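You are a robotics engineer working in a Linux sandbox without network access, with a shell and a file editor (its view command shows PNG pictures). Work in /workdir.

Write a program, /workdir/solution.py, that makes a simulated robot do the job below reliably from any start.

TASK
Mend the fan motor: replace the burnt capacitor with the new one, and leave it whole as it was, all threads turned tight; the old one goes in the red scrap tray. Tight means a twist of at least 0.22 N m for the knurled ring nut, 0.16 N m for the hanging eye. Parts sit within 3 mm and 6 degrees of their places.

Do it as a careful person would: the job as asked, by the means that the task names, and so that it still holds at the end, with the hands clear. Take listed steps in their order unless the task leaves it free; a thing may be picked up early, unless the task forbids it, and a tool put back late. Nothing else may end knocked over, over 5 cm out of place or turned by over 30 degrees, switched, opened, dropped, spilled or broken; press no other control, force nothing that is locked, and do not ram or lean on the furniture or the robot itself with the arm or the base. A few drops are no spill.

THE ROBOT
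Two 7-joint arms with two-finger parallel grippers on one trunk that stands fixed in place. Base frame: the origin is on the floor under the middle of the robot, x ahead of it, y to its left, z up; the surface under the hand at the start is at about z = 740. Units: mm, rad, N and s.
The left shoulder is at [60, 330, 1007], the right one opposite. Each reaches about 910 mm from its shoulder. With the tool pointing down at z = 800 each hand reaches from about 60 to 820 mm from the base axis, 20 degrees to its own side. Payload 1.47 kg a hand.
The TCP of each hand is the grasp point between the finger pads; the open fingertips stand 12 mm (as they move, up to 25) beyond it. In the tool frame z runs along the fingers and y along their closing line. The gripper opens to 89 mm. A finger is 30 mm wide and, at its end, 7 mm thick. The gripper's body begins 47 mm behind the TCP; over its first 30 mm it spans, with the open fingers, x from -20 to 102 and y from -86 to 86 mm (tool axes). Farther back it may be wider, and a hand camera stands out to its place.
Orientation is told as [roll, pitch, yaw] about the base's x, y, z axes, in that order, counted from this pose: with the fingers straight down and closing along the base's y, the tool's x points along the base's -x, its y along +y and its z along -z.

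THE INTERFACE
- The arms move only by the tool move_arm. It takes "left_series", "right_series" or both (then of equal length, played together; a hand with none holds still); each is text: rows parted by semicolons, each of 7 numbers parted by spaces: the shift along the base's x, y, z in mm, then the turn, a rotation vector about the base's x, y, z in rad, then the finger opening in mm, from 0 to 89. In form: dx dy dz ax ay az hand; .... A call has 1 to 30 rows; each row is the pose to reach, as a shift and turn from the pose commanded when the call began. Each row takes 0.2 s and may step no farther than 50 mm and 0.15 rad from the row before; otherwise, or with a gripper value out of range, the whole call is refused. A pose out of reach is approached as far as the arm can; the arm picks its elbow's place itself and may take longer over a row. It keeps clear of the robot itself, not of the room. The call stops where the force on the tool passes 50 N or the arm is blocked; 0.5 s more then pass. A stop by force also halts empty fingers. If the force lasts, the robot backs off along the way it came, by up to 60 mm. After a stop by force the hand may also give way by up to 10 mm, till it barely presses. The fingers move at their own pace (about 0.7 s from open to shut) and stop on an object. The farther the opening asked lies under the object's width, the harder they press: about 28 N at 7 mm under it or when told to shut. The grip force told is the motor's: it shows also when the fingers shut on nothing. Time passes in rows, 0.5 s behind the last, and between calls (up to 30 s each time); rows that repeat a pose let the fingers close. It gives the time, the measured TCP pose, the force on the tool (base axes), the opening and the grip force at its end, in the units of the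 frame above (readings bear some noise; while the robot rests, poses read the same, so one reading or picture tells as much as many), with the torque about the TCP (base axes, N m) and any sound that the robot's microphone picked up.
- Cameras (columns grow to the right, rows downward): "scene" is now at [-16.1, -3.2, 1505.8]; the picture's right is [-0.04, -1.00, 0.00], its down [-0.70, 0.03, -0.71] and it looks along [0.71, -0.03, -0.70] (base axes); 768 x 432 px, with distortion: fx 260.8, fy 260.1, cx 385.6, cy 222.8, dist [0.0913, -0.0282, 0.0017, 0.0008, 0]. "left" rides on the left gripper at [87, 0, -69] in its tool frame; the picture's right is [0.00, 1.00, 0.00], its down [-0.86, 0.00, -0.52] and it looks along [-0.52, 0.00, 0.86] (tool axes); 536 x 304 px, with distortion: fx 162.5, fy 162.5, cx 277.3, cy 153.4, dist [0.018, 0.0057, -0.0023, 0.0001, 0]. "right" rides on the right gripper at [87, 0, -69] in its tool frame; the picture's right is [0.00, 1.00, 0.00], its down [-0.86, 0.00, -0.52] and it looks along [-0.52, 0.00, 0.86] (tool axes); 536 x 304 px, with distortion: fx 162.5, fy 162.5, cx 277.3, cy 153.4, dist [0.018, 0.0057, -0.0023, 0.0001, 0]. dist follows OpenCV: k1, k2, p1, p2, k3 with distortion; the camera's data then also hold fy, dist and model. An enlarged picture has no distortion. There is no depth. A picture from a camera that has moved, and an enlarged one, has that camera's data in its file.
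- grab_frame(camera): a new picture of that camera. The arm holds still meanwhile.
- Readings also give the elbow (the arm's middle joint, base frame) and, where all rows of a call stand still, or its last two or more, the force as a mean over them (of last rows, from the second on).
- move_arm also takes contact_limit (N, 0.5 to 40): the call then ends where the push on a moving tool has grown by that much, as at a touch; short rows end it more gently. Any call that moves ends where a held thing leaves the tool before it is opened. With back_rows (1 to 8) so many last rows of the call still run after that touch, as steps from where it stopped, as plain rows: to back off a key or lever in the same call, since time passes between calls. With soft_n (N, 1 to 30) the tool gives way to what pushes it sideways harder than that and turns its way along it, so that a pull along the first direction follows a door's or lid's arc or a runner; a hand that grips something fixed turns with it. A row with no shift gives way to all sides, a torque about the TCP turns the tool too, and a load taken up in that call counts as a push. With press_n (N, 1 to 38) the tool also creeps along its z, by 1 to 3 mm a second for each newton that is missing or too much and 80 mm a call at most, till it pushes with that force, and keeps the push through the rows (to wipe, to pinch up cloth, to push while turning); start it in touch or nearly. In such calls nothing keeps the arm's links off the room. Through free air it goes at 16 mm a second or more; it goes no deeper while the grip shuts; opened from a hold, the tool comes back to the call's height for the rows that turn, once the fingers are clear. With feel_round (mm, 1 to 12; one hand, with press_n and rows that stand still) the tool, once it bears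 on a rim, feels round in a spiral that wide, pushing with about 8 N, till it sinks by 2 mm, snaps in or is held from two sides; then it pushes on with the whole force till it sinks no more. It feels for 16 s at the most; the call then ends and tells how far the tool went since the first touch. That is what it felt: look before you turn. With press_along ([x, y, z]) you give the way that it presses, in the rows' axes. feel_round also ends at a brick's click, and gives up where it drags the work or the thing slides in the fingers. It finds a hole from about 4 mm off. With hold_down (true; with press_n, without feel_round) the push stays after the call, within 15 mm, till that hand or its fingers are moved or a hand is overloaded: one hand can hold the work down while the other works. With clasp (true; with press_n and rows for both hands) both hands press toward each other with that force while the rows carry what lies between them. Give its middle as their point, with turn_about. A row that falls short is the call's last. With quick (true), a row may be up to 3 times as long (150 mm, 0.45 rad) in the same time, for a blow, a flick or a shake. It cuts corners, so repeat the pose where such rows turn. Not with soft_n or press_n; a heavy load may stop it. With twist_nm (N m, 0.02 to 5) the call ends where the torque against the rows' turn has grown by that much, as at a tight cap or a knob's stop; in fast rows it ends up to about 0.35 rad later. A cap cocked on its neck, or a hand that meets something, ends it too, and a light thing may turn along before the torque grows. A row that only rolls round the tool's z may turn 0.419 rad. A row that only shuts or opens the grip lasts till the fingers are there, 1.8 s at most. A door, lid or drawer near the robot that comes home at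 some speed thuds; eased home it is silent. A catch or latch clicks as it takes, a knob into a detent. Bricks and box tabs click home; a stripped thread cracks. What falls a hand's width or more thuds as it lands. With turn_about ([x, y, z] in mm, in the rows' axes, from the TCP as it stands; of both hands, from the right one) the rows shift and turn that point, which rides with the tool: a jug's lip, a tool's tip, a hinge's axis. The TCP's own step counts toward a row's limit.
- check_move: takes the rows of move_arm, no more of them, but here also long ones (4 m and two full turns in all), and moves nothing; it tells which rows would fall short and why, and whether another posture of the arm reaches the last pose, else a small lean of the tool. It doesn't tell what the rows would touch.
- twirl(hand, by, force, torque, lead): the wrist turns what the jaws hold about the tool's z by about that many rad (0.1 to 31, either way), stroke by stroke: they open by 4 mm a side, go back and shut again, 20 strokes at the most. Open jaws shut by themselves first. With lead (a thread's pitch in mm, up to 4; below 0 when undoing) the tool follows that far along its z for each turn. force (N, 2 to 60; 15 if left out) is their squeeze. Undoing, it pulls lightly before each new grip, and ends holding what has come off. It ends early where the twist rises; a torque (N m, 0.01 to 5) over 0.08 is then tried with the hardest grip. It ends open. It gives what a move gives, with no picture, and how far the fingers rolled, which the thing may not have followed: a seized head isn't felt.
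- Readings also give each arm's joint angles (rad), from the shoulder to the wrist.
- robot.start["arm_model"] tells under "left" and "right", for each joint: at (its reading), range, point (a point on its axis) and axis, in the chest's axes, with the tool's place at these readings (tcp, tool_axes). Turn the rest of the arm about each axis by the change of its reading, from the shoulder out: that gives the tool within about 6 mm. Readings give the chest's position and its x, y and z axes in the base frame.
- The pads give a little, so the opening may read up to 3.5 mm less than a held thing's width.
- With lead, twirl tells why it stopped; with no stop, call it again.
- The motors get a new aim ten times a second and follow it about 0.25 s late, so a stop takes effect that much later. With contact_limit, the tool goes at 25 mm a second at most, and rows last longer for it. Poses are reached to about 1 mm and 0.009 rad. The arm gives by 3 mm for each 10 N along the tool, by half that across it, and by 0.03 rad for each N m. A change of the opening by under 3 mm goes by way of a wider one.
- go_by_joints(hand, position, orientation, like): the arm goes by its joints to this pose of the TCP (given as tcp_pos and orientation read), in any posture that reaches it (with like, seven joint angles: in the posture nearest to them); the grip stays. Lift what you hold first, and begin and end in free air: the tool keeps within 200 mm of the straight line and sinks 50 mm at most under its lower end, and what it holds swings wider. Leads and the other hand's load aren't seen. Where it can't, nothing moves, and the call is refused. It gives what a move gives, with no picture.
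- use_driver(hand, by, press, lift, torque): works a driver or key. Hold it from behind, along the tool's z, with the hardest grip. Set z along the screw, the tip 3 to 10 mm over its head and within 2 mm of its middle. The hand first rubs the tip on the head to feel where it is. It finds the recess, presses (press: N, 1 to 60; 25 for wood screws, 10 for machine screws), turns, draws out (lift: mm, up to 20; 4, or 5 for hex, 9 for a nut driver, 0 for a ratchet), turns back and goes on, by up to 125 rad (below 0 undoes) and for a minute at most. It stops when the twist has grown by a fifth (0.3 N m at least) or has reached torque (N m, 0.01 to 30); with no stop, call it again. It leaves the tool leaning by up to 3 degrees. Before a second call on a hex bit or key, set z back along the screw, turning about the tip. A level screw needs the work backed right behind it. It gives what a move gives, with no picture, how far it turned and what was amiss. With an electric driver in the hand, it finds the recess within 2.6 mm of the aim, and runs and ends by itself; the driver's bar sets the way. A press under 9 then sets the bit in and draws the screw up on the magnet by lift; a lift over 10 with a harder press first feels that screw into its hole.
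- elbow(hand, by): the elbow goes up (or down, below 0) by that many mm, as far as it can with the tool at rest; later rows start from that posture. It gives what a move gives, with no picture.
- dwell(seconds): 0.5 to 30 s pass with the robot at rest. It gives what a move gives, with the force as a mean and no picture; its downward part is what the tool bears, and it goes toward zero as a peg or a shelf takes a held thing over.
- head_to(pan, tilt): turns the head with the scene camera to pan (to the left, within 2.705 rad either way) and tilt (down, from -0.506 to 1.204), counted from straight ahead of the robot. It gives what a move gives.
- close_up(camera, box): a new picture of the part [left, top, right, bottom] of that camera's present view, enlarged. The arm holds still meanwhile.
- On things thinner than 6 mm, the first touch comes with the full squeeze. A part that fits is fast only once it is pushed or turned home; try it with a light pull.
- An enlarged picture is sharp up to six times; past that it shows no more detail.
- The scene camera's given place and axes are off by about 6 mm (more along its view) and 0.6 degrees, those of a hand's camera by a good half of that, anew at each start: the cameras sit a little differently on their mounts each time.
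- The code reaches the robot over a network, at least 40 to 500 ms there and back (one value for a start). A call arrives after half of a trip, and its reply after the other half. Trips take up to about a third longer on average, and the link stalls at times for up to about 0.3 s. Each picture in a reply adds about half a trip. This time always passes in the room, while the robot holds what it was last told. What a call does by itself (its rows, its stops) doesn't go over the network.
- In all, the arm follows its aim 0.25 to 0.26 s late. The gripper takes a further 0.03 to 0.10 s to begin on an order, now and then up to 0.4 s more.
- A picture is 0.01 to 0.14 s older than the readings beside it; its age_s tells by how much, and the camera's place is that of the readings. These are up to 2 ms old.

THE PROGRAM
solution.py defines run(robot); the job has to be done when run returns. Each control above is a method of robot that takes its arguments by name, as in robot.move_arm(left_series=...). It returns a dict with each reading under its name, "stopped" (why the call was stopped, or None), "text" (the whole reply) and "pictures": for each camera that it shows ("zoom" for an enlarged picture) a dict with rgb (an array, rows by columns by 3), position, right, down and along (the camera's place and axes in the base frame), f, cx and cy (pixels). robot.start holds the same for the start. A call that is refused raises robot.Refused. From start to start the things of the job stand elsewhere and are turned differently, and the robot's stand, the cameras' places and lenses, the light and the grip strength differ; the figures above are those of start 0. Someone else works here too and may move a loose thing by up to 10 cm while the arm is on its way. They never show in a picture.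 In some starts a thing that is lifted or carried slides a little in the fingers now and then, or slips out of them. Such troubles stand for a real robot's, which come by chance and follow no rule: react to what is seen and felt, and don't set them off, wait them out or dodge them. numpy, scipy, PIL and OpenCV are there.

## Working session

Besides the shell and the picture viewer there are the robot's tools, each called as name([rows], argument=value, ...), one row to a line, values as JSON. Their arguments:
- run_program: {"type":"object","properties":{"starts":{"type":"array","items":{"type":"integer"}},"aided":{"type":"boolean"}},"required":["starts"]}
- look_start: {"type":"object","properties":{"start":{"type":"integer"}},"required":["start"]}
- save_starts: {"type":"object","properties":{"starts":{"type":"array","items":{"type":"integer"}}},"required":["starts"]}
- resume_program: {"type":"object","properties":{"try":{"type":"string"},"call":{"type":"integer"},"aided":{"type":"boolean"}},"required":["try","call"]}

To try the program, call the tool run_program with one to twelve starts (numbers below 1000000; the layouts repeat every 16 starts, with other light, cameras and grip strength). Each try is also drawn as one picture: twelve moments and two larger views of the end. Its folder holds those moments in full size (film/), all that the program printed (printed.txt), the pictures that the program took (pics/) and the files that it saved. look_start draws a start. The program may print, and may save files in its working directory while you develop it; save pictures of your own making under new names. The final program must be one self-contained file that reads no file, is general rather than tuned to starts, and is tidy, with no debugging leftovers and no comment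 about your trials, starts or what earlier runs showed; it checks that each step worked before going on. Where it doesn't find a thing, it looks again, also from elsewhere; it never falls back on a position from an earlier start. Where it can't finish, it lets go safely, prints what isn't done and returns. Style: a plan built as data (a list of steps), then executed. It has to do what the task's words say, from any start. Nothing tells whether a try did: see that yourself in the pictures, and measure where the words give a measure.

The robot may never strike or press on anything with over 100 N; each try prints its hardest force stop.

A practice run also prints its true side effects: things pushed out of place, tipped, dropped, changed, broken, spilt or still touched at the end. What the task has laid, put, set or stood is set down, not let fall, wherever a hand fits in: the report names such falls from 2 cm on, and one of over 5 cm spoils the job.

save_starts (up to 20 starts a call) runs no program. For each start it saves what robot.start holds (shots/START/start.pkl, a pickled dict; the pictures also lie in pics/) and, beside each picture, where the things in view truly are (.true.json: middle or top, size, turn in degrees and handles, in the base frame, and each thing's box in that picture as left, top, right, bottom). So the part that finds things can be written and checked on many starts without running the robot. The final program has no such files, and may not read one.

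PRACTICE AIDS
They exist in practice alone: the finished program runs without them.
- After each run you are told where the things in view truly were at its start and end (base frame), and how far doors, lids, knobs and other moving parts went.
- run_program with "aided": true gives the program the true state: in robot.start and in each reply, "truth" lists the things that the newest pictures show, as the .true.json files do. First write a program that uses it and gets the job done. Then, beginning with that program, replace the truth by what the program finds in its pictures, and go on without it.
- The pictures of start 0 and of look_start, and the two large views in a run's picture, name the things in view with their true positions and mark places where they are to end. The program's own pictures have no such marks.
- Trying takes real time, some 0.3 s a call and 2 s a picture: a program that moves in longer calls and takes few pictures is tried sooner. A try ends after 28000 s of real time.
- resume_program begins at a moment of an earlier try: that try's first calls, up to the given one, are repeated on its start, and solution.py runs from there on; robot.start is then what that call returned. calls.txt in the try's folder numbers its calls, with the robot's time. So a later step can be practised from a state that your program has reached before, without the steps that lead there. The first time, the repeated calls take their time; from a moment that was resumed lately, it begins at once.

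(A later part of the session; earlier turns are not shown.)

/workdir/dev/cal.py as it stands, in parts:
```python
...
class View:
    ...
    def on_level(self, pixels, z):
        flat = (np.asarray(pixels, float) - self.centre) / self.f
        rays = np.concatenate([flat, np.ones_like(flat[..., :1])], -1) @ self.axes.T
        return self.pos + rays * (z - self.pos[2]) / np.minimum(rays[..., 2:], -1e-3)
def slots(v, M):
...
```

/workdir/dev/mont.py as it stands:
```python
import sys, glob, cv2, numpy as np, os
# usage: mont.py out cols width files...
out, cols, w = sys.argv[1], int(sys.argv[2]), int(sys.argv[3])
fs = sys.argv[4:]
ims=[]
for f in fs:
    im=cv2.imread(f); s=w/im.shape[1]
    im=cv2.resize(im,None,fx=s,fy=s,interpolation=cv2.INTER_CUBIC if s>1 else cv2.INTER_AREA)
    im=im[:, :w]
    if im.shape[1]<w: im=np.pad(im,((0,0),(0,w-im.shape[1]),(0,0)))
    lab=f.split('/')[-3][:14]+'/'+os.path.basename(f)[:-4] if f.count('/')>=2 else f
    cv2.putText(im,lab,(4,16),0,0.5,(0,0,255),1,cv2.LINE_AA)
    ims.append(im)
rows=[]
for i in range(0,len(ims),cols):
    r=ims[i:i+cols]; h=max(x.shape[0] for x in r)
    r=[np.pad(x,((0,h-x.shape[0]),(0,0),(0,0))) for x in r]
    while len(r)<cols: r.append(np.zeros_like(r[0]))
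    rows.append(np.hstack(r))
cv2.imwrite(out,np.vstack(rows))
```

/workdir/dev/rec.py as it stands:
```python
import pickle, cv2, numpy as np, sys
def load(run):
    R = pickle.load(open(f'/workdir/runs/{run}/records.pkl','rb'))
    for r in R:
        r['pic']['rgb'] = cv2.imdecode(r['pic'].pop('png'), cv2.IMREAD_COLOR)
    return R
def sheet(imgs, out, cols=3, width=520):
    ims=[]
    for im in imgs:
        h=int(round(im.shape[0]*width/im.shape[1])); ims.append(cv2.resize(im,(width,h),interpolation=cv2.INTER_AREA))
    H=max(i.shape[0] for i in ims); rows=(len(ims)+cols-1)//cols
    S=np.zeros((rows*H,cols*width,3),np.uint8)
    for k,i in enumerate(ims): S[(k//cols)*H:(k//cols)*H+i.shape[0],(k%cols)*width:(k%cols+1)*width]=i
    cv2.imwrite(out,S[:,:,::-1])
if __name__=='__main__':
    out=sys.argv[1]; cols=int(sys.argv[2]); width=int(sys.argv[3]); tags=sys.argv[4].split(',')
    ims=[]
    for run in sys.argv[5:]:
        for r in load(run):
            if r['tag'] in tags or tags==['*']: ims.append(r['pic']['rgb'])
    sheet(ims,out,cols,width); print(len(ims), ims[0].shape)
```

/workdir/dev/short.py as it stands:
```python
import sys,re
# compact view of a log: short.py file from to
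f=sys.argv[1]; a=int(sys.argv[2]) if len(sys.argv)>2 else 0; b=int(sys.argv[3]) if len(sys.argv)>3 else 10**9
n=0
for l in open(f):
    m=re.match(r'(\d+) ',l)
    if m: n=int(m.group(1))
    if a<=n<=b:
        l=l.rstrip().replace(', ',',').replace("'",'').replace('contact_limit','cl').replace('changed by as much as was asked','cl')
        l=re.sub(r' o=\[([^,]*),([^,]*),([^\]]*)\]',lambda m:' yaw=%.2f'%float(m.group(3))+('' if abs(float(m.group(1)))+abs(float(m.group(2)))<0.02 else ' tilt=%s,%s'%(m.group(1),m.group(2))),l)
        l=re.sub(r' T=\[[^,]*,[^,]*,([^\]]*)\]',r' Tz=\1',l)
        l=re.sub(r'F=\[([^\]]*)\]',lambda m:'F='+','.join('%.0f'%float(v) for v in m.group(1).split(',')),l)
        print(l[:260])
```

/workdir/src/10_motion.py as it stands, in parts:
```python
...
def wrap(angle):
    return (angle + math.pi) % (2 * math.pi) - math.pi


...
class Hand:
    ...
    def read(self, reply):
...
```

```bash
cd /workdir; python3 dev/short.py runs/014_start6/log.txt 0 28 | grep -v close_up | cut -c1-420; sed -n 4,8p runs/014_start6/log.txt | cut -c1-900
```

```text
1 t=3.7 r [15: -6.73 -158 -23.1 -0 -0 -2.09 88.8] p=[313.6,-165.3,1195.2] yaw=-2.10 F=-1,1,-0 Tz=0.03 op=88.8 j7=-0.56
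2 t=7.6 r [15: -6.8 -157 -22.6 0.0012 -0.0012 -2.09 88.8] p=[307.3,-321.8,1173.6] yaw=2.09 F=-1,0,-0 Tz=0.03 op=88.8 j7=0.91
3 t=11.4 r [15: -7.3 -158 -23.6 0.0012 0.0021 -2.09 88.8] p=[299.0,-480.4,1150.5] yaw=0.00 F=-0,0,0 Tz=-0.01 op=88.8 j7=2.38
4 t=15.2 l [15: -4.97 95.7 -18.1 0 0 2.09 89] p=[310.0,328.4,1186.1] yaw=2.10 F=-0,0,0 Tz=-0.04 op=89.0 j7=-0.81
5 t=19.0 l [15: -5 95.8 -18.1 0.0012 0.0012 2.09 89] p=[304.6,424.5,1169.1] yaw=-2.09 F=0,-0,0 Tz=-0.02 op=89.0 j7=0.75
6 t=22.8 l [15: -4.6 95.5 -19.1 0.003 -0.0052 2.09 89] p=[300.0,520.4,1149.3] yaw=0.00 F=-0,-1,0 Tz=0.0 op=89.0 j7=2.40
7 t=24.2 l head_to[1: ]{pan: 0.0,tilt: 0.85} p=[299.8,520.1,1149.4] yaw=-0.00 F=0,-1,1 Tz=0.01 op=89.0 j7=2.40
   # [stopped,text,time,left_tcp_pos,left_orientation,left_wrist_force,left_ft_torque,left_opening,left_gripper_force,left_joint angles,left_elbow,right_tcp_pos,right_orientation,right_wrist_force,right_ft_torque,right_opening,right_gripper_force,right_joint a
   # [stopped,text,1.05 times; it has an f,cx and cy of its own,truth,pictures] 1.05 times; it has an f,cx and cy of its own
9 t=29.8 l [21: 125 -135 -49.6 0.0036 0.0005 -2.89 89] p=[425.5,384.0,1100.0] yaw=-2.90 F=0,0,-0 Tz=0.03 op=89.0 j7=0.10
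10 t=34.9 l [21: 124 -134 -50 0.0026 -0.0068 -2.88 89] p=[550.0,250.3,1049.4] yaw=0.50 F=1,0,-1 Tz=0.02 op=89.0 j7=-2.48
11 t=37.0 l [3: 70 -0.3 -74.4 -0.0001 -0.0045 -0.099 89] p=[620.4,249.4,976.2] yaw=0.41 F=-0,-0,-0 Tz=0.01 op=89.0 j7=-2.60
   # [ 539.5  215.1 1045.4] [ 0.4792  0.2038 -0.8537] 0.047 [ 87.52   0.23 -69.64]
13 t=38.8 l dwell[1: ]{seconds: 0.5} p=[620.4,249.4,976.2] yaw=0.41 F=0,1,1 Tz=-0.01 op=89.0 j7=-2.60
   # [ 539.5  215.1 1045.3] [ 0.479   0.2038 -0.8538] 0.053 [ 87.52   0.23 -69.54]
15 t=40.6 l dwell[1: ]{seconds: 0.5} p=[620.4,249.4,976.2] yaw=0.41 F=-0,-1,-0 Tz=-0.03 op=89.0 j7=-2.60
   # [ 539.5  215.1 1045.3] [ 0.479   0.2038 -0.8538] 0.033 [ 87.52   0.23 -69.54]
17 t=42.4 l dwell[1: ]{seconds: 0.5} p=[620.4,249.4,976.2] yaw=0.41 F=-1,1,1 Tz=0.0 op=89.0 j7=-2.60
18 t=46.4 l [12: -0.4 0.6 -1.2 -0.0039 0.0052 1.56 89] p=[619.2,250.9,974.1] yaw=1.97 F=0,-0,0 Tz=-0.02 op=89.0 j7=-1.09
   # [ 651.9  171.1 1043.9] [-0.1991  0.473  -0.8583] 0.026 [ 86.58   0.92 -69.37]
20 t=48.2 l dwell[1: ]{seconds: 0.5} p=[619.3,250.9,974.1] yaw=1.97 F=0,1,-0 Tz=0.02 op=89.0 j7=-1.09
   # [ 651.9  171.1 1043.9] [-0.199   0.473  -0.8583] 0.029 [ 86.54   1.01 -69.37]
22 t=50.0 l dwell[1: ]{seconds: 0.5} p=[619.3,250.9,974.1] yaw=1.97 F=-1,-0,-0 Tz=0.01 op=89.0 j7=-1.09
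   # [ 651.9  171.1 1044. ] [-0.199   0.473  -0.8583] 0.051 [ 86.54   1.01 -69.47]
24 t=51.7 l dwell[1: ]{seconds: 0.5} p=[619.3,250.8,974.1] yaw=1.97 F=0,0,-0 Tz=-0.02 op=89.0 j7=-1.09
25 t=54.5 l [9: -59.3 19.2 15.9 -0.233 -0.347 1.15 89] p=[560.2,269.7,990.4] yaw=3.14 tilt=0.004,0.398 F=0,-0,-0 Tz=0.02 op=89.0 j7=0.23
   # [ 612.7  269.9 1087.7] [-0.1469 -0.0017 -0.9891] 0.037 [ 8.611e+01 -1.000e-02 -6.935e+01]
27 t=56.3 l dwell[1: ]{seconds: 0.5} p=[560.4,269.9,990.4] yaw=3.14 tilt=0.004,0.396 F=-0,-0,0 Tz=-0.03 op=89.0 j7=0.23
   # [ 612.8  269.8 1087.7] [-0.1472 -0.0014 -0.9891] 0.03 [ 85.88   0.19 -69.56]
4 t=15.2 l [15: -4.97 95.7 -18.1 0 0 2.09 89] p=[310.0, 328.4, 1186.1] o=[0.002, 0.002, 2.096] F=[-0.2, 0.2, 0.4] T=[0.0, 0.01, -0.04] op=89.0 j7=-0.81  
5 t=19.0 l [15: -5 95.8 -18.1 0.0012 0.0012 2.09 89] p=[304.6, 424.5, 1169.1] o=[-0.005, 0.0, -2.091] F=[0.4, -0.3, 0.1] T=[-0.02, -0.02, -0.02] op=89.0 j7=0.75  
6 t=22.8 l [15: -4.6 95.5 -19.1 0.003 -0.0052 2.09 89] p=[300.0, 520.4, 1149.3] o=[0.0, -0.005, 0.0] F=[-0.1, -1.1, 0.4] T=[-0.03, -0.04, 0.0] op=89.0 j7=2.40  
7 t=24.2 l head_to[1: ]{'pan': 0.0, 'tilt': 0.85} p=[299.8, 520.1, 1149.4] o=[0.0, -0.005, -0.003] F=[0.4, -0.7, 0.6] T=[0.01, 0.0, 0.01] op=89.0 j7=2.40  
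   # ['stopped', 'text', 'time', 'left_tcp_pos', 'left_orientation', 'left_wrist_force', 'left_ft_torque', 'left_opening', 'left_gripper_force', 'left_joint angles', 'left_elbow', 'right_tcp_pos', 'right_orientation', 'right_wrist_force', 'right_ft_torque', 'right_opening', 'right_gripper_force', 'right_joint angles', 'right_elbow', 'chest position', 'chest axes', 'head pan, tilt', 'truth', 'pictures'] []
```

```bash
cd /workdir; cat > dev/cal3.py <<'E'
exec(open('dev/cal.py').read().split("if __name__")[0])
OFF=np.array([[0,-0.856,-0.517],[1,0,0],[0,-0.517,0.856]]).T@[87,0,-69]
def V(r,fix):
    v=View(r['pic'],fix); a=np.column_stack([r['pic'][k] for k in('right','down','along')])
    v.pos=np.array(r['state']['left_tcp_pos'])+a@(OFF+fix[:3]); return v
for run,M,tag in [('013_start1',(600,150),'calib'),('013_start3',(700,100),'calib'),('013_start5',(600,200),'calib'),('013_start6',(650,250),'calib'),('014_start3',(700,100),'calib0'),('014_start3',(700,100),'calib1'),('014_start6',(650,250),'calib0'),('014_start6',(650,250),'calib1')]:
    R=[r for r in load(run) if r['tag']==tag]; M=np.array(M,float)
    S=[slots(View(r['pic']),M) for r in R]
    S=[s[(s[:,4]>6.1)&(s[:,4]<7.6)&(s[:,5]<3.6)] for s in S]
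    for rad in (None,67.5):
      def res(x):
        o=[]
        for r,s in zip(R,S):
            v=V(r,x[5:])
            P=v.on_level(s[:,:2],x[2])[:,:2]-x[:2]
            a=np.arctan2(P[:,1],P[:,0]); 
            o+= [np.hypot(*P.T)-(rad or x[3]), wrap((a-x[4])*24)/24*69]
        return np.concatenate(o+[x[5:8]/30, x[8:]/0.06,[(x[3]-67)/100]])
      x0=np.r_[M+[2,-2],801,68,0.0,np.zeros(6)]
      s=least_squares(res,x0,loss='soft_l1',f_scale=0.2,x_scale=[1,1,1,1,.01,1,1,1,.01,.01,.01])
      print(run,rad,np.round(s.x[:4],2),np.round(np.degrees(s.x[4]),2),np.round(s.x[5:8],2),np.round(np.degrees(s.x[8:]),2),'cost',np.round(s.cost,3))
E
python3 dev/cal3.py
```

```text
013_start1 None [600.12 150.28 802.77  67.65] 0.71 [ 0.95 -2.19 -3.74] [-0.54  0.4  -0.63] cost 0.436
013_start1 67.5 [600.05 150.32 802.86  67.  ] 0.78 [ 0.85 -2.22 -3.22] [-0.53  0.43 -0.69] cost 0.436
013_start3 None [700.    99.95 802.37  67.46] 0.38 [-1.92  2.51 -8.75] [-0.44  0.49 -0.61] cost 0.66
013_start3 67.5 [700.01  99.94 802.35  67.  ] 0.36 [-1.9   2.53 -8.89] [-0.44  0.48 -0.59] cost 0.66
013_start5 None [599.86 200.21 803.59  67.13] 0.14 [ 4.   -0.88  0.09] [-0.18 -0.04 -0.26] cost 0.547
013_start5 67.5 [600.02 200.14 803.4   67.  ] 0.02 [ 4.23 -0.79 -1.15] [-0.2  -0.11 -0.15] cost 0.551
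013_start6 None [649.79 250.57 803.45  67.2 ] 1.05 [ 1.34  0.9  -2.4 ] [ 0.39  0.47 -1.05] cost 2.449
013_start6 67.5 [649.93 250.5  803.3   67.  ] 0.92 [ 1.53  1.01 -3.45] [ 0.37  0.4  -0.93] cost 2.453
014_start3 None [699.91  99.62 801.86  67.57] 0.05 [-0.51  3.63 -8.7 ] [-0.17  0.15 -0.31] cost 0.515
014_start3 67.5 [699.87  99.62 802.03  67.  ] 0.05 [-0.54  3.91 -8.51] [-0.11  0.15 -0.31] cost 0.525
014_start3 None [699.78  99.68 802.6   67.36] 0.12 [-0.97  2.81 -8.61] [-0.36  0.25 -0.36] cost 0.535
014_start3 67.5 [699.85  99.68 802.23  67.  ] 0.11 [-0.91  2.24 -8.96] [-0.48  0.23 -0.36] cost 0.582
014_start6 None [649.97 250.01 801.54  67.64] 0.02 [ 3.6  -2.63 -3.28] [-0.29 -0.23 -0.17] cost 0.878
014_start6 67.5 [649.89 250.01 801.9   67.  ] 0.03 [ 3.54 -2.09 -2.98] [-0.18 -0.21 -0.18] cost 0.914
014_start6 None [649.91 249.98 802.19  67.52] -0.02 [ 2.97 -2.21 -3.21] [-0.24 -0.08 -0.11] cost 0.27
014_start6 67.5 [649.9  249.98 802.25  67.  ] -0.02 [ 2.96 -2.13 -3.16] [-0.22 -0.07 -0.11] cost 0.271
```

```bash
cd /workdir; ls runs/008_start0/pics runs/009_start0/pics runs/010_start0/pics runs/011_start0/pics runs/012_start2/pics | grep png | tr '\n' ' '; python3 dev/mont.py /tmp/a.png 4 420 $(ls runs/009_start0/pics/*zoom*.png runs/010_start0/pics/*zoom*.png | head -20)
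```

```text
192_zoom.png 194_zoom.png 200_zoom.png 206_zoom.png 217_zoom.png 224_zoom.png 228_zoom.png 244_zoom.png 245_zoom.png 247_zoom.png 268_zoom.png 314_zoom.png 332_zoom.png 358_zoom.png 378_zoom.png 380_zoom.png 398_zoom.png 400_zoom.png 409_left.png 417_left.png 426_left.png 434_left.png 443_left.png 451_left.png 458_left.png 465_left.png 473_left.png 479_left.png 396_zoom.png 398_zoom.png 407_left.png 415_left.png 470_left.png 485_zoom.png 487_zoom.png 495_left.png 504_left.png 567_left.png 000_left.png 000_right.png 000_scene.png 006_zoom.png 011_zoom.png 014_zoom.png 019_zoom.png 022_zoom.png 027_zoom.png 030_zoom.png 035_zoom.png 039_zoom.png 043_zoom.png 047_zoom.png 051_zoom.png 
```

View /tmp/a.png

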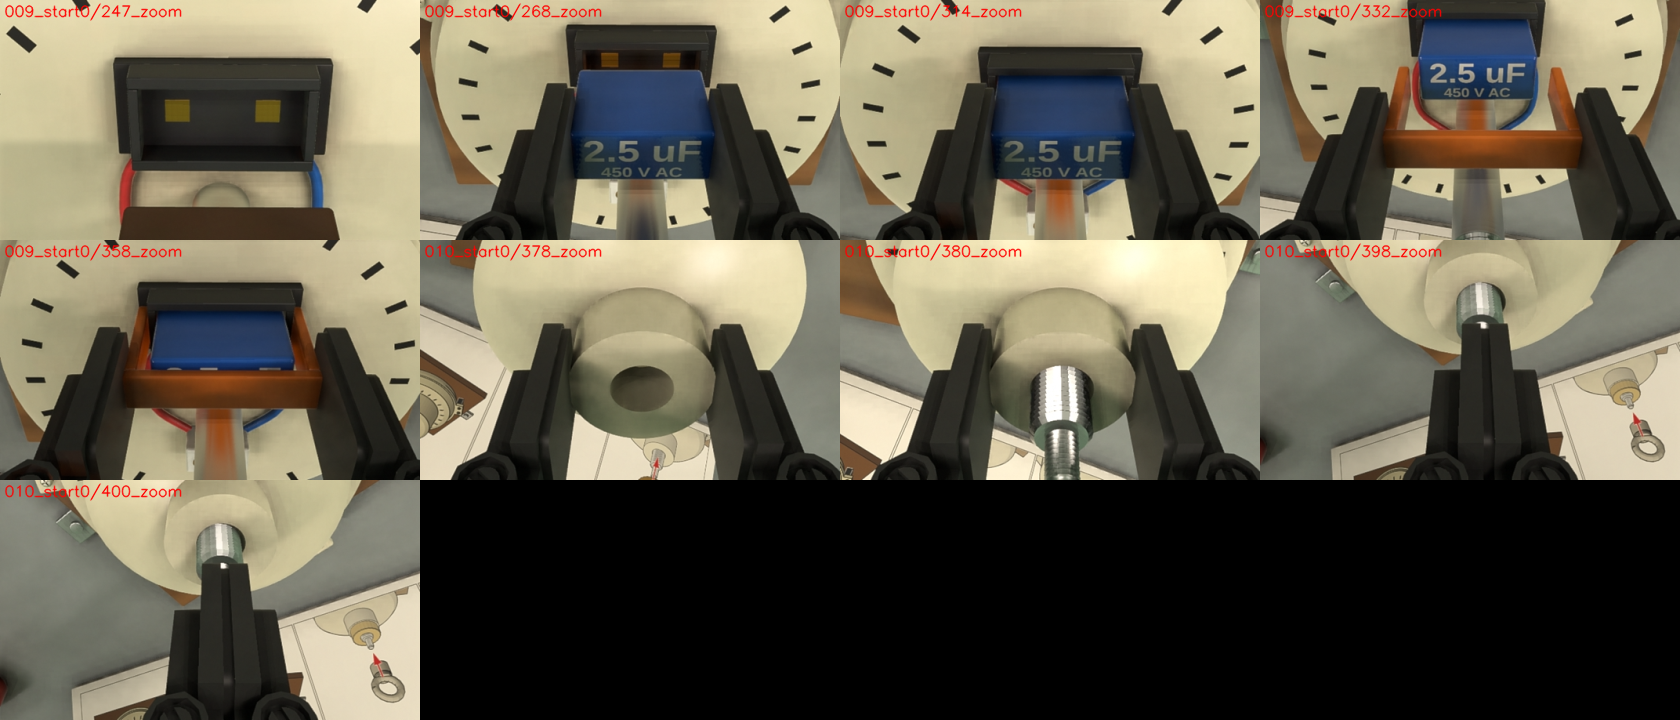

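```bash
cd /workdir; python3 dev/short.py runs/013_start1/log.txt 108 200 | grep -E "twist|rest|\[4:" | cut -c1-170 | tail -32; python3 dev/short.py runs/013_start5/log.txt 108 122 | cut -c1-150; python3 - <<'E'
import pickle
s=pickle.load(open('shots/10/start.pkl','rb'))
print(s['truth'] if 'truth' in s else list(s.keys()))
print({k:v for k,v in s['pictures']['left'].items() if k!='rgb'})
import sys; sys.path.insert(0,'dev')
from rec import *
print(load('014_start3')[0]['truth'])
E
```

```text
135 t=212.9 l [11: 0 0 0 0 0 -3.14 0]{press_n: 4,soft_n: 2,twist_nm: 0.1} p=[599.9,150.1,938.4] yaw=1.55 F=-1,0,3 Tz=0.03 op=8.3 j7=-1.18
140 t=221.2 l [11: 0 0 0 0 0 -3.14 0]{press_n: 4,soft_n: 2,twist_nm: 0.1} p=[600.0,150.2,937.5] yaw=1.82 F=0,1,0 Tz=-0.15 op=8.4 j7=-0.93 STOP row 11 the torque grew by t
142 t=222.8 l [4: 0 0 0 0 0 -0.06 0] p=[600.0,150.2,937.5] yaw=1.77 F=0,0,-0 Tz=0.18 op=8.4 j7=-0.98
143 t=224.2 l [4: 0 0 0 0 0 -0.06 0] p=[600.0,150.2,937.5] yaw=1.71 F=-0,0,-1 Tz=0.28 op=8.4 j7=-1.03
144 t=225.6 l [4: 0 0 0 0 0 -0.06 0] p=[600.0,150.2,937.5] yaw=1.65 F=-1,-1,-0 Tz=0.27 op=8.4 j7=-1.09
145 t=227.1 l [4: 0 0 0 0 0 -0.06 0] p=[600.0,150.2,937.5] yaw=1.59 F=-0,-0,-0 Tz=0.22 op=8.4 j7=-1.15
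146 t=228.4 l [4: 0 0 0 0 0 -0.06 0] p=[600.0,150.2,937.4] yaw=1.53 F=1,-0,0 Tz=0.22 op=8.4 j7=-1.20
147 t=229.9 l [4: 0 0 0 0 0 -0.06 0] p=[600.1,150.3,937.5] yaw=1.49 F=0,0,0 Tz=0.82 op=9.5 j7=-1.25
148 t=231.3 l [4: 0 0 0 0 0 -0.06 0] p=[600.1,150.6,937.5] yaw=1.43 F=-1,-0,0 Tz=0.83 op=11.4 j7=-1.31
149 t=232.7 l [4: 0 0 0 0 0 -0.06 0] p=[600.5,150.9,937.6] yaw=1.37 F=-0,0,0 Tz=0.89 op=12.6 j7=-1.37
150 t=234.1 l [4: 0 0 0 0 0 -0.06 0] p=[600.6,151.2,937.7] yaw=1.31 F=0,2,0 Tz=0.89 op=14.5 j7=-1.42
151 t=235.5 l [4: 0 0 0 0 0 -0.06 0] p=[600.5,151.7,937.6] yaw=1.25 F=-0,3,-0 Tz=0.93 op=15.9 j7=-1.48
152 t=236.9 l [4: 0 0 0 0 0 -0.06 0] p=[600.7,152.2,937.6] yaw=1.19 F=-1,4,1 Tz=0.92 op=17.6 j7=-1.54
153 t=238.3 l [4: 0 0 0 0 0 -0.06 0] p=[601.0,152.7,937.9] yaw=1.13 F=1,5,2 Tz=0.94 op=19.2 j7=-1.59
154 t=239.8 l [4: 0 0 0 0 0 -0.06 0] p=[601.3,153.2,937.9] yaw=1.07 F=3,3,-1 Tz=0.93 op=20.8 j7=-1.65
155 t=241.2 l [4: 0 0 0 0 0 -0.06 0] p=[601.8,153.5,937.8] yaw=1.01 F=3,5,0 Tz=0.88 op=22.2 j7=-1.71
156 t=242.6 l [4: 0 0 0 0 0 -0.06 0] p=[602.3,153.9,937.8] yaw=0.95 F=5,5,0 Tz=0.92 op=23.7 j7=-1.76
157 t=244.0 l [4: 0 0 0 0 0 -0.06 0] p=[603.3,154.4,937.7] yaw=0.89 F=5,5,-0 Tz=0.9 op=24.8 j7=-1.83
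158 t=245.4 l [4: 0 0 0 0 0 -0.06 0] p=[603.6,154.8,937.7] yaw=0.84 F=6,6,-0 Tz=0.87 op=26.4 j7=-1.88
159 t=246.8 l [4: 0 0 0 0 0 -0.06 0] p=[604.5,155.2,937.7] yaw=0.78 F=7,5,0 Tz=0.89 op=27.1 j7=-1.94
160 t=248.2 l [4: 0 0 0 0 0 -0.06 0] p=[605.4,156.0,937.9] yaw=0.72 F=11,5,-1 Tz=0.88 op=27.6 j7=-2.00
161 t=249.6 l [4: 0 0 0 0 0 -0.06 0] p=[606.3,156.2,938.0] yaw=0.66 F=13,5,1 Tz=0.91 op=28.3 j7=-2.05
162 t=251.0 l [4: 0 0 0 0 0 -0.06 0] p=[607.4,156.7,937.9] yaw=0.60 F=15,5,0 Tz=0.88 op=29.3 j7=-2.11
163 t=252.5 l [4: 0 0 0 0 0 -0.06 0] p=[608.4,156.9,938.1] yaw=0.54 tilt=-0.003,-0.019 F=20,5,-0 Tz=0.87 op=29.6 j7=-2.16
164 t=253.9 l [4: 0 0 0 0 0 -0.06 0] p=[609.0,157.0,938.0] yaw=0.48 tilt=-0.004,-0.019 F=22,4,0 Tz=0.91 op=29.8 j7=-2.22
165 t=255.3 l [4: 0 0 0 0 0 -0.06 0] p=[610.5,156.9,938.1] yaw=0.42 tilt=-0.002,-0.024 F=26,2,-1 Tz=0.91 op=30.6 j7=-2.28
166 t=256.7 l [4: 0 0 0 0 0 -0.06 0] p=[611.3,156.7,937.9] yaw=0.36 tilt=-0.002,-0.023 F=28,2,-2 Tz=0.97 op=31.2 j7=-2.33
167 t=258.1 l [4: 0 0 0 0 0 -0.06 0] p=[612.4,156.3,938.0] yaw=0.30 tilt=-0.004,-0.023 F=30,1,-2 Tz=0.91 op=30.6 j7=-2.39
168 t=259.5 l [4: 0 0 0 0 0 -0.06 0] p=[613.5,155.8,938.3] yaw=0.24 tilt=-0.002,-0.03 F=35,-1,-2 Tz=1.01 op=31.1 j7=-2.45
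169 t=260.9 l [4: 0 0 0 0 0 -0.06 0] p=[614.9,155.4,938.1] yaw=0.18 tilt=-0.002,-0.03 F=36,-0,-2 Tz=0.96 op=31.4 j7=-2.50
170 t=262.4 l [4: 0 0 0 0 0 -0.06 0] p=[615.8,154.6,938.5] yaw=0.12 tilt=0.002,-0.031 F=38,-2,-3 Tz=0.94 op=31.2 j7=-2.56
171 t=263.6 l [4: 0 0 0 0 0 -0.06 0] p=[618.7,156.0,941.7] yaw=0.05 tilt=0.004,-0.038 F=7,1,-1 Tz=0.03 op=0.2 j7=-2.63 STOP row 4 passed its limit at 50 N (the readings
108 t=151.3 l [3: 0 0 0 0 0 0.08 0] p=[599.5,199.8,904.0] yaw=0.38 F=-0,-0,-0 Tz=-0.02 op=35.9 j7=-2.58
109 t=152.5 l [3: 0 0 0 0 0 0.08 0] p=[599.5,199.7,904.0] yaw=0.46 F=0,0,0 Tz=0.01 op=35.9 j7=-2.50
110 t=153.7 l [3: 0 0 0 0 0 0.08 0] p=[599.5,199.7,904.0] yaw=0.53 F=-0,0,0 Tz=-0.02 op=35.9 j7=-2.42
111 t=154.8 l [3: 0 0 0 0 0 0.08 0] p=[599.5,199.7,904.0] yaw=0.62 F=0,-0,0 Tz=-0.01 op=35.9 j7=-2.34
112 t=156.0 l [3: 0 0 0 0 0 0.08 0] p=[599.6,199.6,904.1] yaw=0.69 F=0,-0,1 Tz=0.01 op=35.9 j7=-2.27
113 t=157.1 l [3: 0 0 0 0 0 0.08 0] p=[599.6,199.6,904.1] yaw=0.78 F=1,-2,1 Tz=0.01 op=35.9 j7=-2.19
114 t=158.3 l [3: 0 0 0 0 0 0.08 0] p=[599.6,199.6,904.1] yaw=0.86 F=1,-2,-0 Tz=0.0 op=35.9 j7=-2.11
115 t=159.5 l [3: 0 0 0 0 0 0.08 0] p=[599.5,199.4,904.0] yaw=0.94 F=-1,0,1 Tz=-0.03 op=35.9 j7=-2.04
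116 t=162.9 l [12: 0 0 1.34 0 0 4.8 0]{soft_n: 2} p=[599.7,200.3,905.3] yaw=-0.55 F=-3,2,1 Tz=-0.04 op=35.9 j7=2.56
117 t=164.2 l [3: 0 0 6 0 0 0 0]{cl: 6} p=[599.7,200.3,905.3] yaw=-0.54 F=-2,1,-1 Tz=0.06 op=35.9 j7=2.56 STOP row 3 cl; the c
118 t=165.2 l [1: 0 0 0 0 0 0 52] p=[600.4,199.7,905.4] yaw=-0.54 F=0,-0,-0 Tz=0.01 op=51.2 j7=2.56
119 t=168.6 l [14: 0 0 0 0 0 -5.6 52] p=[600.6,200.3,905.6] yaw=0.14 F=0,0,-0 Tz=0.0 op=51.2 j7=-2.77
120 t=169.4 l [1: -0.48 -0.24 -0.611 0.0012 0.0034 -0 52] p=[600.1,199.7,905.4] yaw=0.14 F=-0,-0,1 Tz=0.0 op=51.2 j7=-2.77
121 t=170.5 l [1: 0 0 0 0 0 0 0] p=[600.0,199.8,905.0] yaw=0.14 F=0,-0,1 Tz=0.04 op=35.1 j7=-2.77
122 t=174.3 l [14: 0 0 1.34 0 0 5.6 0]{soft_n: 2} p=[599.9,199.9,906.5] yaw=-0.54 F=-0,-1,-1 Tz=-0.02 op=35.1 j7=2.62
['stopped', 'text', 'time', 'left_tcp_pos', 'left_orientation', 'left_wrist_force', 'left_ft_torque', 'left_opening', 'left_gripper_force', 'left_joint angles', 'left_elbow', 'right_tcp_pos', 'right_orientation', 'right_wrist_force', 'right_ft_torque', 'right_opening', 'right_gripper_force', 'right_joint angles', 'right_elbow', 'chest position', 'chest axes', 'head pan, tilt', 'pictures', 'arm_model']
{'position': array([ 241.7,  325.4, 1237.5]), 'right': array([-2.e-03,  1.e+00,  3.e-04]), 'down': array([0.8554, 0.0016, 0.5179]), 'along': array([ 0.5179,  0.0012, -0.8554]), 'f': 162.5, 'cx': 277.3, 'cy': 153.4, 'fy': 162.5, 'dist': array([ 0.018 ,  0.0057, -0.0023,  0.0001,  0.    ]), 'model': 'radial', 'age_s': 0.027}
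[{'name': 'canopy', 'centre': [700.0, 100.0, 840.0], 'size': [119.0, 119.0, 76.0], 'yaw': -90.0, 'tilt': 0, 'foot_top_z': [802.0, 878.0]}, {'name': 'new capacitor', 'centre': [590.0, -130.0, 754.0], 'size': [38.0, 18.0, 28.0], 'yaw': -142.0, 'tilt': 0, 'foot_top_z': [740.0, 768.0]}, {'name': 'knurled ring nut', 'centre': [700.0, 100.0, 884.0], 'size': [36.0, 36.0, 12.0], 'yaw': -90.0, 'tilt': 0, 'foot_top_z': [878.0, 890.0]}, {'name': 'hanging eye', 'centre': [700.0, 100.0, 920.0], 'size': [41.0, 22.0, 52.0], 'yaw': -90.0, 'tilt': 0, 'foot_top_z': [894.0, 947.0]}, {'name': 'fan scrap tray', 'top': [730.0, -260.0, 744.0], 'size': [124.0, 94.0], 'yaw': -90.0}]
```

```bash
cd /workdir; cp src/10_motion.py dev/motion_old.py; cat > src/10_motion.py <<'E'
"""Replaces the burnt capacitor of a fan motor and puts the motor together again.

The plan at the end of the file lists the steps. Units are mm, rad and N, in the robot's base frame.
"""
import itertools
import math
from dataclasses import dataclass

import cv2
import numpy as np
from scipy.optimize import least_squares
from scipy.spatial.transform import Rotation

UP = np.array([0.0, 0.0, 1.0])
TOOL_DOWN = np.diag([-1.0, 1.0, -1.0])
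ROLL_LIMIT = 2.75
STRETCH_LIMIT = 630.0


class Trouble(Exception):
    """A step did not work out."""


# ---------------------------------------------------------------- geometry

def wrap(angle):
    return (angle + math.pi) % (2 * math.pi) - math.pi


def turn(vector):
    return Rotation.from_rotvec(vector).as_matrix()


def turn_vector(axes):
    return Rotation.from_matrix(axes).as_rotvec()


def rot_z(angle):
    return turn([0.0, 0.0, angle])


def rot_y(angle):
    return turn([0.0, angle, 0.0])


def unit(vector):
    return np.asarray(vector, float) / np.linalg.norm(vector)


@dataclass(frozen=True, eq=False)
class Pose:
    """A place with three axes (the columns of a rotation matrix)."""
    pos: np.ndarray
    axes: np.ndarray

    def __matmul__(self, other):
        return Pose(self.carry(other.pos), self.axes @ other.axes)

    def inverse(self):
        return Pose(-self.axes.T @ self.pos, self.axes.T)

    def carry(self, points):
        return np.asarray(points, float) @ self.axes.T + self.pos

    def shifted(self, delta):
        return Pose(self.pos + delta, self.axes)

    def spun(self, angle):
        return Pose(self.pos, rot_z(angle) @ self.axes)

    @property
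    def yaw(self):
        return math.atan2(-self.axes[0, 1], self.axes[1, 1])


def upright(pos, yaw=0.0):
    return Pose(np.array(pos, float), rot_z(yaw))


def tool_pose(pos, yaw, lean=0.0):
    """The tool pointing down, turned by yaw; a positive lean raises the camera side."""
    return Pose(np.array(pos, float), rot_z(yaw) @ rot_y(lean) @ TOOL_DOWN)


# ---------------------------------------------------------------- the arms

def fingertip(opening):
    """How far the fingertips stand beyond the TCP at an opening."""
    return float(np.interp(opening, [0, 10, 25, 40, 55, 70, 89], [24.3, 25.2, 25.3, 24.2, 22.1, 18.9, 12.5]))


def hand_points(opening):
    """Points on the outline of the fingers, the gripper's body and the wrist, in the tool frame."""
    half, tip = opening / 2, fingertip(opening)
    fingers = [(x, side * (half + out), z) for x in (-15, 0, 15) for side in (-1, 1)
               for out, z in ((0, tip), (8, tip), (17, tip - 18), (34, -25))]
    body = [(x, y, -47) for x in (-20, 0, 20) for y in np.linspace(-86, 86, 9)]
    camera = [(x, y, z) for x in (40, 60, 80, 102) for y in (-40, -20, 0, 20, 40) for z in (-47, -90)]
    wrist = [(r * math.cos(a), r * math.sin(a), z) for r, z in ((52, -100), (62, -170), (62, -250))
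             for a in np.arange(16) * math.pi / 8]
    return np.array(fingers + body + camera + wrist, float)


class Hand:
    """One arm: its latest readings, its moves and what it holds."""

    def __init__(self, robot, side):
        self.robot, self.side = robot, side
        self.sign = 1.0 if side == "left" else -1.0
        self.shoulder = np.array([60.0, 330.0 * self.sign, 1007.0])
        self.load = None
        self.hold = None
        self.read(robot.start)
        self.grip = min(self.opening, 89.0)

    def read(self, reply):
        side = self.side
        self.pos = np.array(reply[side + "_tcp_pos"], float)
        self.pose = Pose(self.pos, Rotation.from_euler("xyz", reply[side + "_orientation"]).as_matrix() @ TOOL_DOWN)
        self.opening = reply[side + "_opening"]
        self.force = np.array(reply[side + "_wrist_force"], float)
        self.twist = reply[side + "_ft_torque"][2]
        self.wrist_roll = self.sign * reply[side + "_joint angles"][6]
        self.stopped = reply["stopped"]
        self.text = reply["text"]

    def bearing(self, pos):
        return math.atan2(pos[1] - self.shoulder[1], pos[0] - self.shoulder[0])

    def roll_for(self, pose):
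        """The wrist's roll at a pose: 0 with the camera facing away from the shoulder."""
        return wrap(pose.yaw - self.bearing(pose.pos) - math.pi)

    def stretch_for(self, pose):
        """The distance from the shoulder to the wrist joint at a pose."""
        wrist = pose.carry([0, 0, -247]) - self.shoulder
        along = wrist @ pose.axes[:, 2]
        return math.hypot(along, np.linalg.norm(wrist - along * pose.axes[:, 2]) - 76)

    def reaches(self, pose):
        return 210 < self.stretch_for(pose) < STRETCH_LIMIT and abs(self.roll_for(pose)) < ROLL_LIMIT

    def play(self, rows, **options):
        text = "; ".join(" ".join(f"{value:.4f}" for value in [*row, self.grip]) for row in rows)
        try:
            self.read(self.robot.move_arm(**{self.side + "_series": text}, **options))
        except self.robot.Refused as refusal:
            raise Trouble(f"a move of the {self.side} arm was refused: {refusal}")

    def stay(self, rows=1, **options):
        self.play([[0.0] * 6] * rows, **options)

    def set_grip(self, opening):
        self.grip = opening
        self.stay()

    def shift(self, delta, step=40.0, **options):
        count = min(max(1, math.ceil(np.linalg.norm(delta) / step)), 30)
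        self.play([[*(delta * k / count), 0, 0, 0] for k in range(1, count + 1)], **options)

    def roll(self, angle, rise=0.0, step=0.41, rest=0, **options):
        count = max(1, math.ceil(abs(angle) / step))
        rows = [[0, 0, rise * k / count, 0, 0, angle * k / count] for k in range(1, count + 1)]
        self.play(rows + rows[-1:] * rest, **options)

    def way_to(self, goal):
        """The straight way to a pose, as a function of 0..1, and the angle turned on it."""
        start = self.pose
        roll = self.wrist_roll - wrap(self.bearing(goal.pos) - self.bearing(start.pos))
        swings = wrap(goal.yaw - start.yaw) + 2 * math.pi * np.array([-1, 0, 1])
        swing = swings[np.argmin(np.abs(roll + swings + 0.25 * self.sign))]
        tilt = turn_vector(rot_z(-swing) @ goal.axes @ start.axes.T)

        def way(t):
            return Pose(start.pos + t * (goal.pos - start.pos), rot_z(swing * t) @ turn(tilt * t) @ start.axes)
        return way, abs(swing) + np.linalg.norm(tilt)

    def go(self, goal, step=45.0, **options):
        """Moves straight to a pose; tells whether it got there."""
        for _ in range(4):
            way, angle = self.way_to(goal)
            count = max(1, math.ceil(np.linalg.norm(goal.pos - self.pos) / step), math.ceil(angle / 0.14))
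            poses = [way(k / count) for k in range(1, min(count, 20 if angle > 2.8 else 30) + 1)]
            self.play([[*(p.pos - self.pos), *turn_vector(p.axes @ self.pose.axes.T)] for p in poses], **options)
            if self.stopped or len(poses) == count:
                break
        return not self.stopped and np.linalg.norm(goal.pos - self.pos) < 8

    def settle(self, goal, within=0.5, tries=3):
        """Takes out the small error that a move leaves."""
        for _ in range(tries):
            error, twist = goal.pos - self.pos, turn_vector(goal.axes @ self.pose.axes.T)
            if np.abs(error / [1, 1, 1.5]).max() < within and np.abs(twist).max() < 0.012:
                break
            if np.linalg.norm(error) > 10 or np.linalg.norm(twist) > 0.12:
                raise Trouble(f"the {self.side} hand did not get to its place")
            self.play([[*(0.8 * error), *(0.8 * twist)]])

    def lower(self, depth, force=4.0):
        """Goes down till something is felt; tells whether it was."""
        self.shift(-depth * UP, step=2.5, contact_limit=force)
        return bool(self.stopped)
E
cat > src/20_parts.py <<'E'


# ---------------------------------------------------------------- the things

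def block(x, y, z):
    return np.array(list(itertools.product(x, y, z)), float)


def turned(*profile):
    """A round body about z, from (radius, height) pairs."""
    angles = np.arange(24) * math.pi / 12
    return np.array([(r * math.cos(a), r * math.sin(a), z) for r, z in profile for a in angles])


def ring(radius, wire, height):
    """A ring in the x-z plane, as a chain of convex pieces."""
    section = turned((wire, 0.0))[::2] + [radius, 0, 0]
    sections = [section @ rot_y(a).T + height * UP for a in np.arange(17) * math.pi / 8]
    return [np.vstack(pair) for pair in zip(sections, sections[1:])]


@dataclass(frozen=True, eq=False)
class Part:
    """A loose thing. Its frame: origin in the middle of its foot, z up, y along the fingers' closing line."""
    name: str
    pieces: list        # its shape, as convex clouds of points
    tint: str
    period: float       # the turn about z after which it is the same again
    width: float = 0.0  # between the pads
    grip: float = 0.0   # the TCP over its foot
    opening: float = 0.0
    seat: tuple = ()    # its foot on the motor: from the shaft, and over the table
    way_out: tuple = ()  # from the seat: toward the shoulder, and up
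    pitch: float = 0.0  # of its thread
    tight: float = 0.0  # N m

    @property
    def points(self):
        return np.vstack(self.pieces)

    @property
    def height(self):
        return self.points[:, 2].max()

    @property
    def radius(self):
        return np.hypot(*self.points[:, :2].T).max()


ROUND = math.pi / 12
CAPACITOR = dict(pieces=[block((-9, 9), (-19, 19), (0, 28))], width=38, grip=35, opening=54,
                 seat=(-31, 66), way_out=((0, 24),))
EYE = Part("hanging eye", [turned((11, 0), (11, 16)), *ring(16.25, 4.25, 32)], "steel", math.pi,
           width=8.5, grip=44, opening=55, seat=(0, 154), way_out=((0, 26),), pitch=1.25, tight=0.16)
NUT = Part("knurled ring nut", [turned((18, 0), (18, 12))], "brass", ROUND,
           width=36, grip=25.7, opening=52, seat=(0, 138), way_out=((0, 42),), pitch=1.5, tight=0.22)
CANOPY = Part("canopy", [turned((59.5, 0), (59.5, 25), (50, 42), (20, 56)), turned((19.75, 50), (19.75, 76))], "cream", ROUND,
              width=39.5, grip=83, opening=58, seat=(0, 62), way_out=((0, 50), (30, 88), (32, 120)))
CLIP = Part("clip", [block((-6, 6), (-26, 26), (28, 32)), block((-6, 6), (-26, -23), (0, 32)),
                     block((-6, 6), (23, 26), (0, 32))], "orange", math.pi,
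            width=52, grip=36, opening=66, seat=(-31, 66), way_out=((0, 42),))
OLD = Part("burnt capacitor", tint="burnt", period=math.pi, **CAPACITOR)
NEW = Part("new capacitor", tint="blue", period=2 * math.pi, **CAPACITOR)
TRAY = Part("scrap tray", [block((-50, 50), (-65, 65), (0, 30))], "red", math.pi)

MOTOR_STEPS = ((150, 13), (105, 62), (9, 168))  # board, housing, shaft: radius and height
VENT_COUNT, VENT_RADIUS, VENT_HEIGHT = 24, 67.5, 62.2
TRAY_FLOOR = 4.0
E
python3 - <<'E'
import sys; sys.path.insert(0,'/workdir/dev')
from rec import *
import pickle
# colour statistics on scene pictures
ims=[]
for k in range(16):
    s=pickle.load(open(f'/workdir/shots/{k}/start.pkl','rb')); ims.append(s['pictures']['scene']['rgb'])
ims=ims[0:16:2]+[load('014_start3')[0]['pic']['rgb'],load('014_start6')[0]['pic']['rgb']]
sheet(ims,'/tmp/a.png',3,600)
print({k:v for k,v in load('014_start6')[0]['pic'].items() if k!='rgb'})
E
```

```text
{'position': array([ -19.9,    0. , 1499.6]), 'right': array([ 7.e-04, -1.e+00,  0.e+00]), 'down': array([-7.505e-01, -6.000e-04, -6.608e-01]), 'along': array([ 6.608e-01,  5.000e-04, -7.505e-01]), 'f': 277.8, 'cx': 387.7, 'cy': 225.5, 'age_s': 0.029}
```

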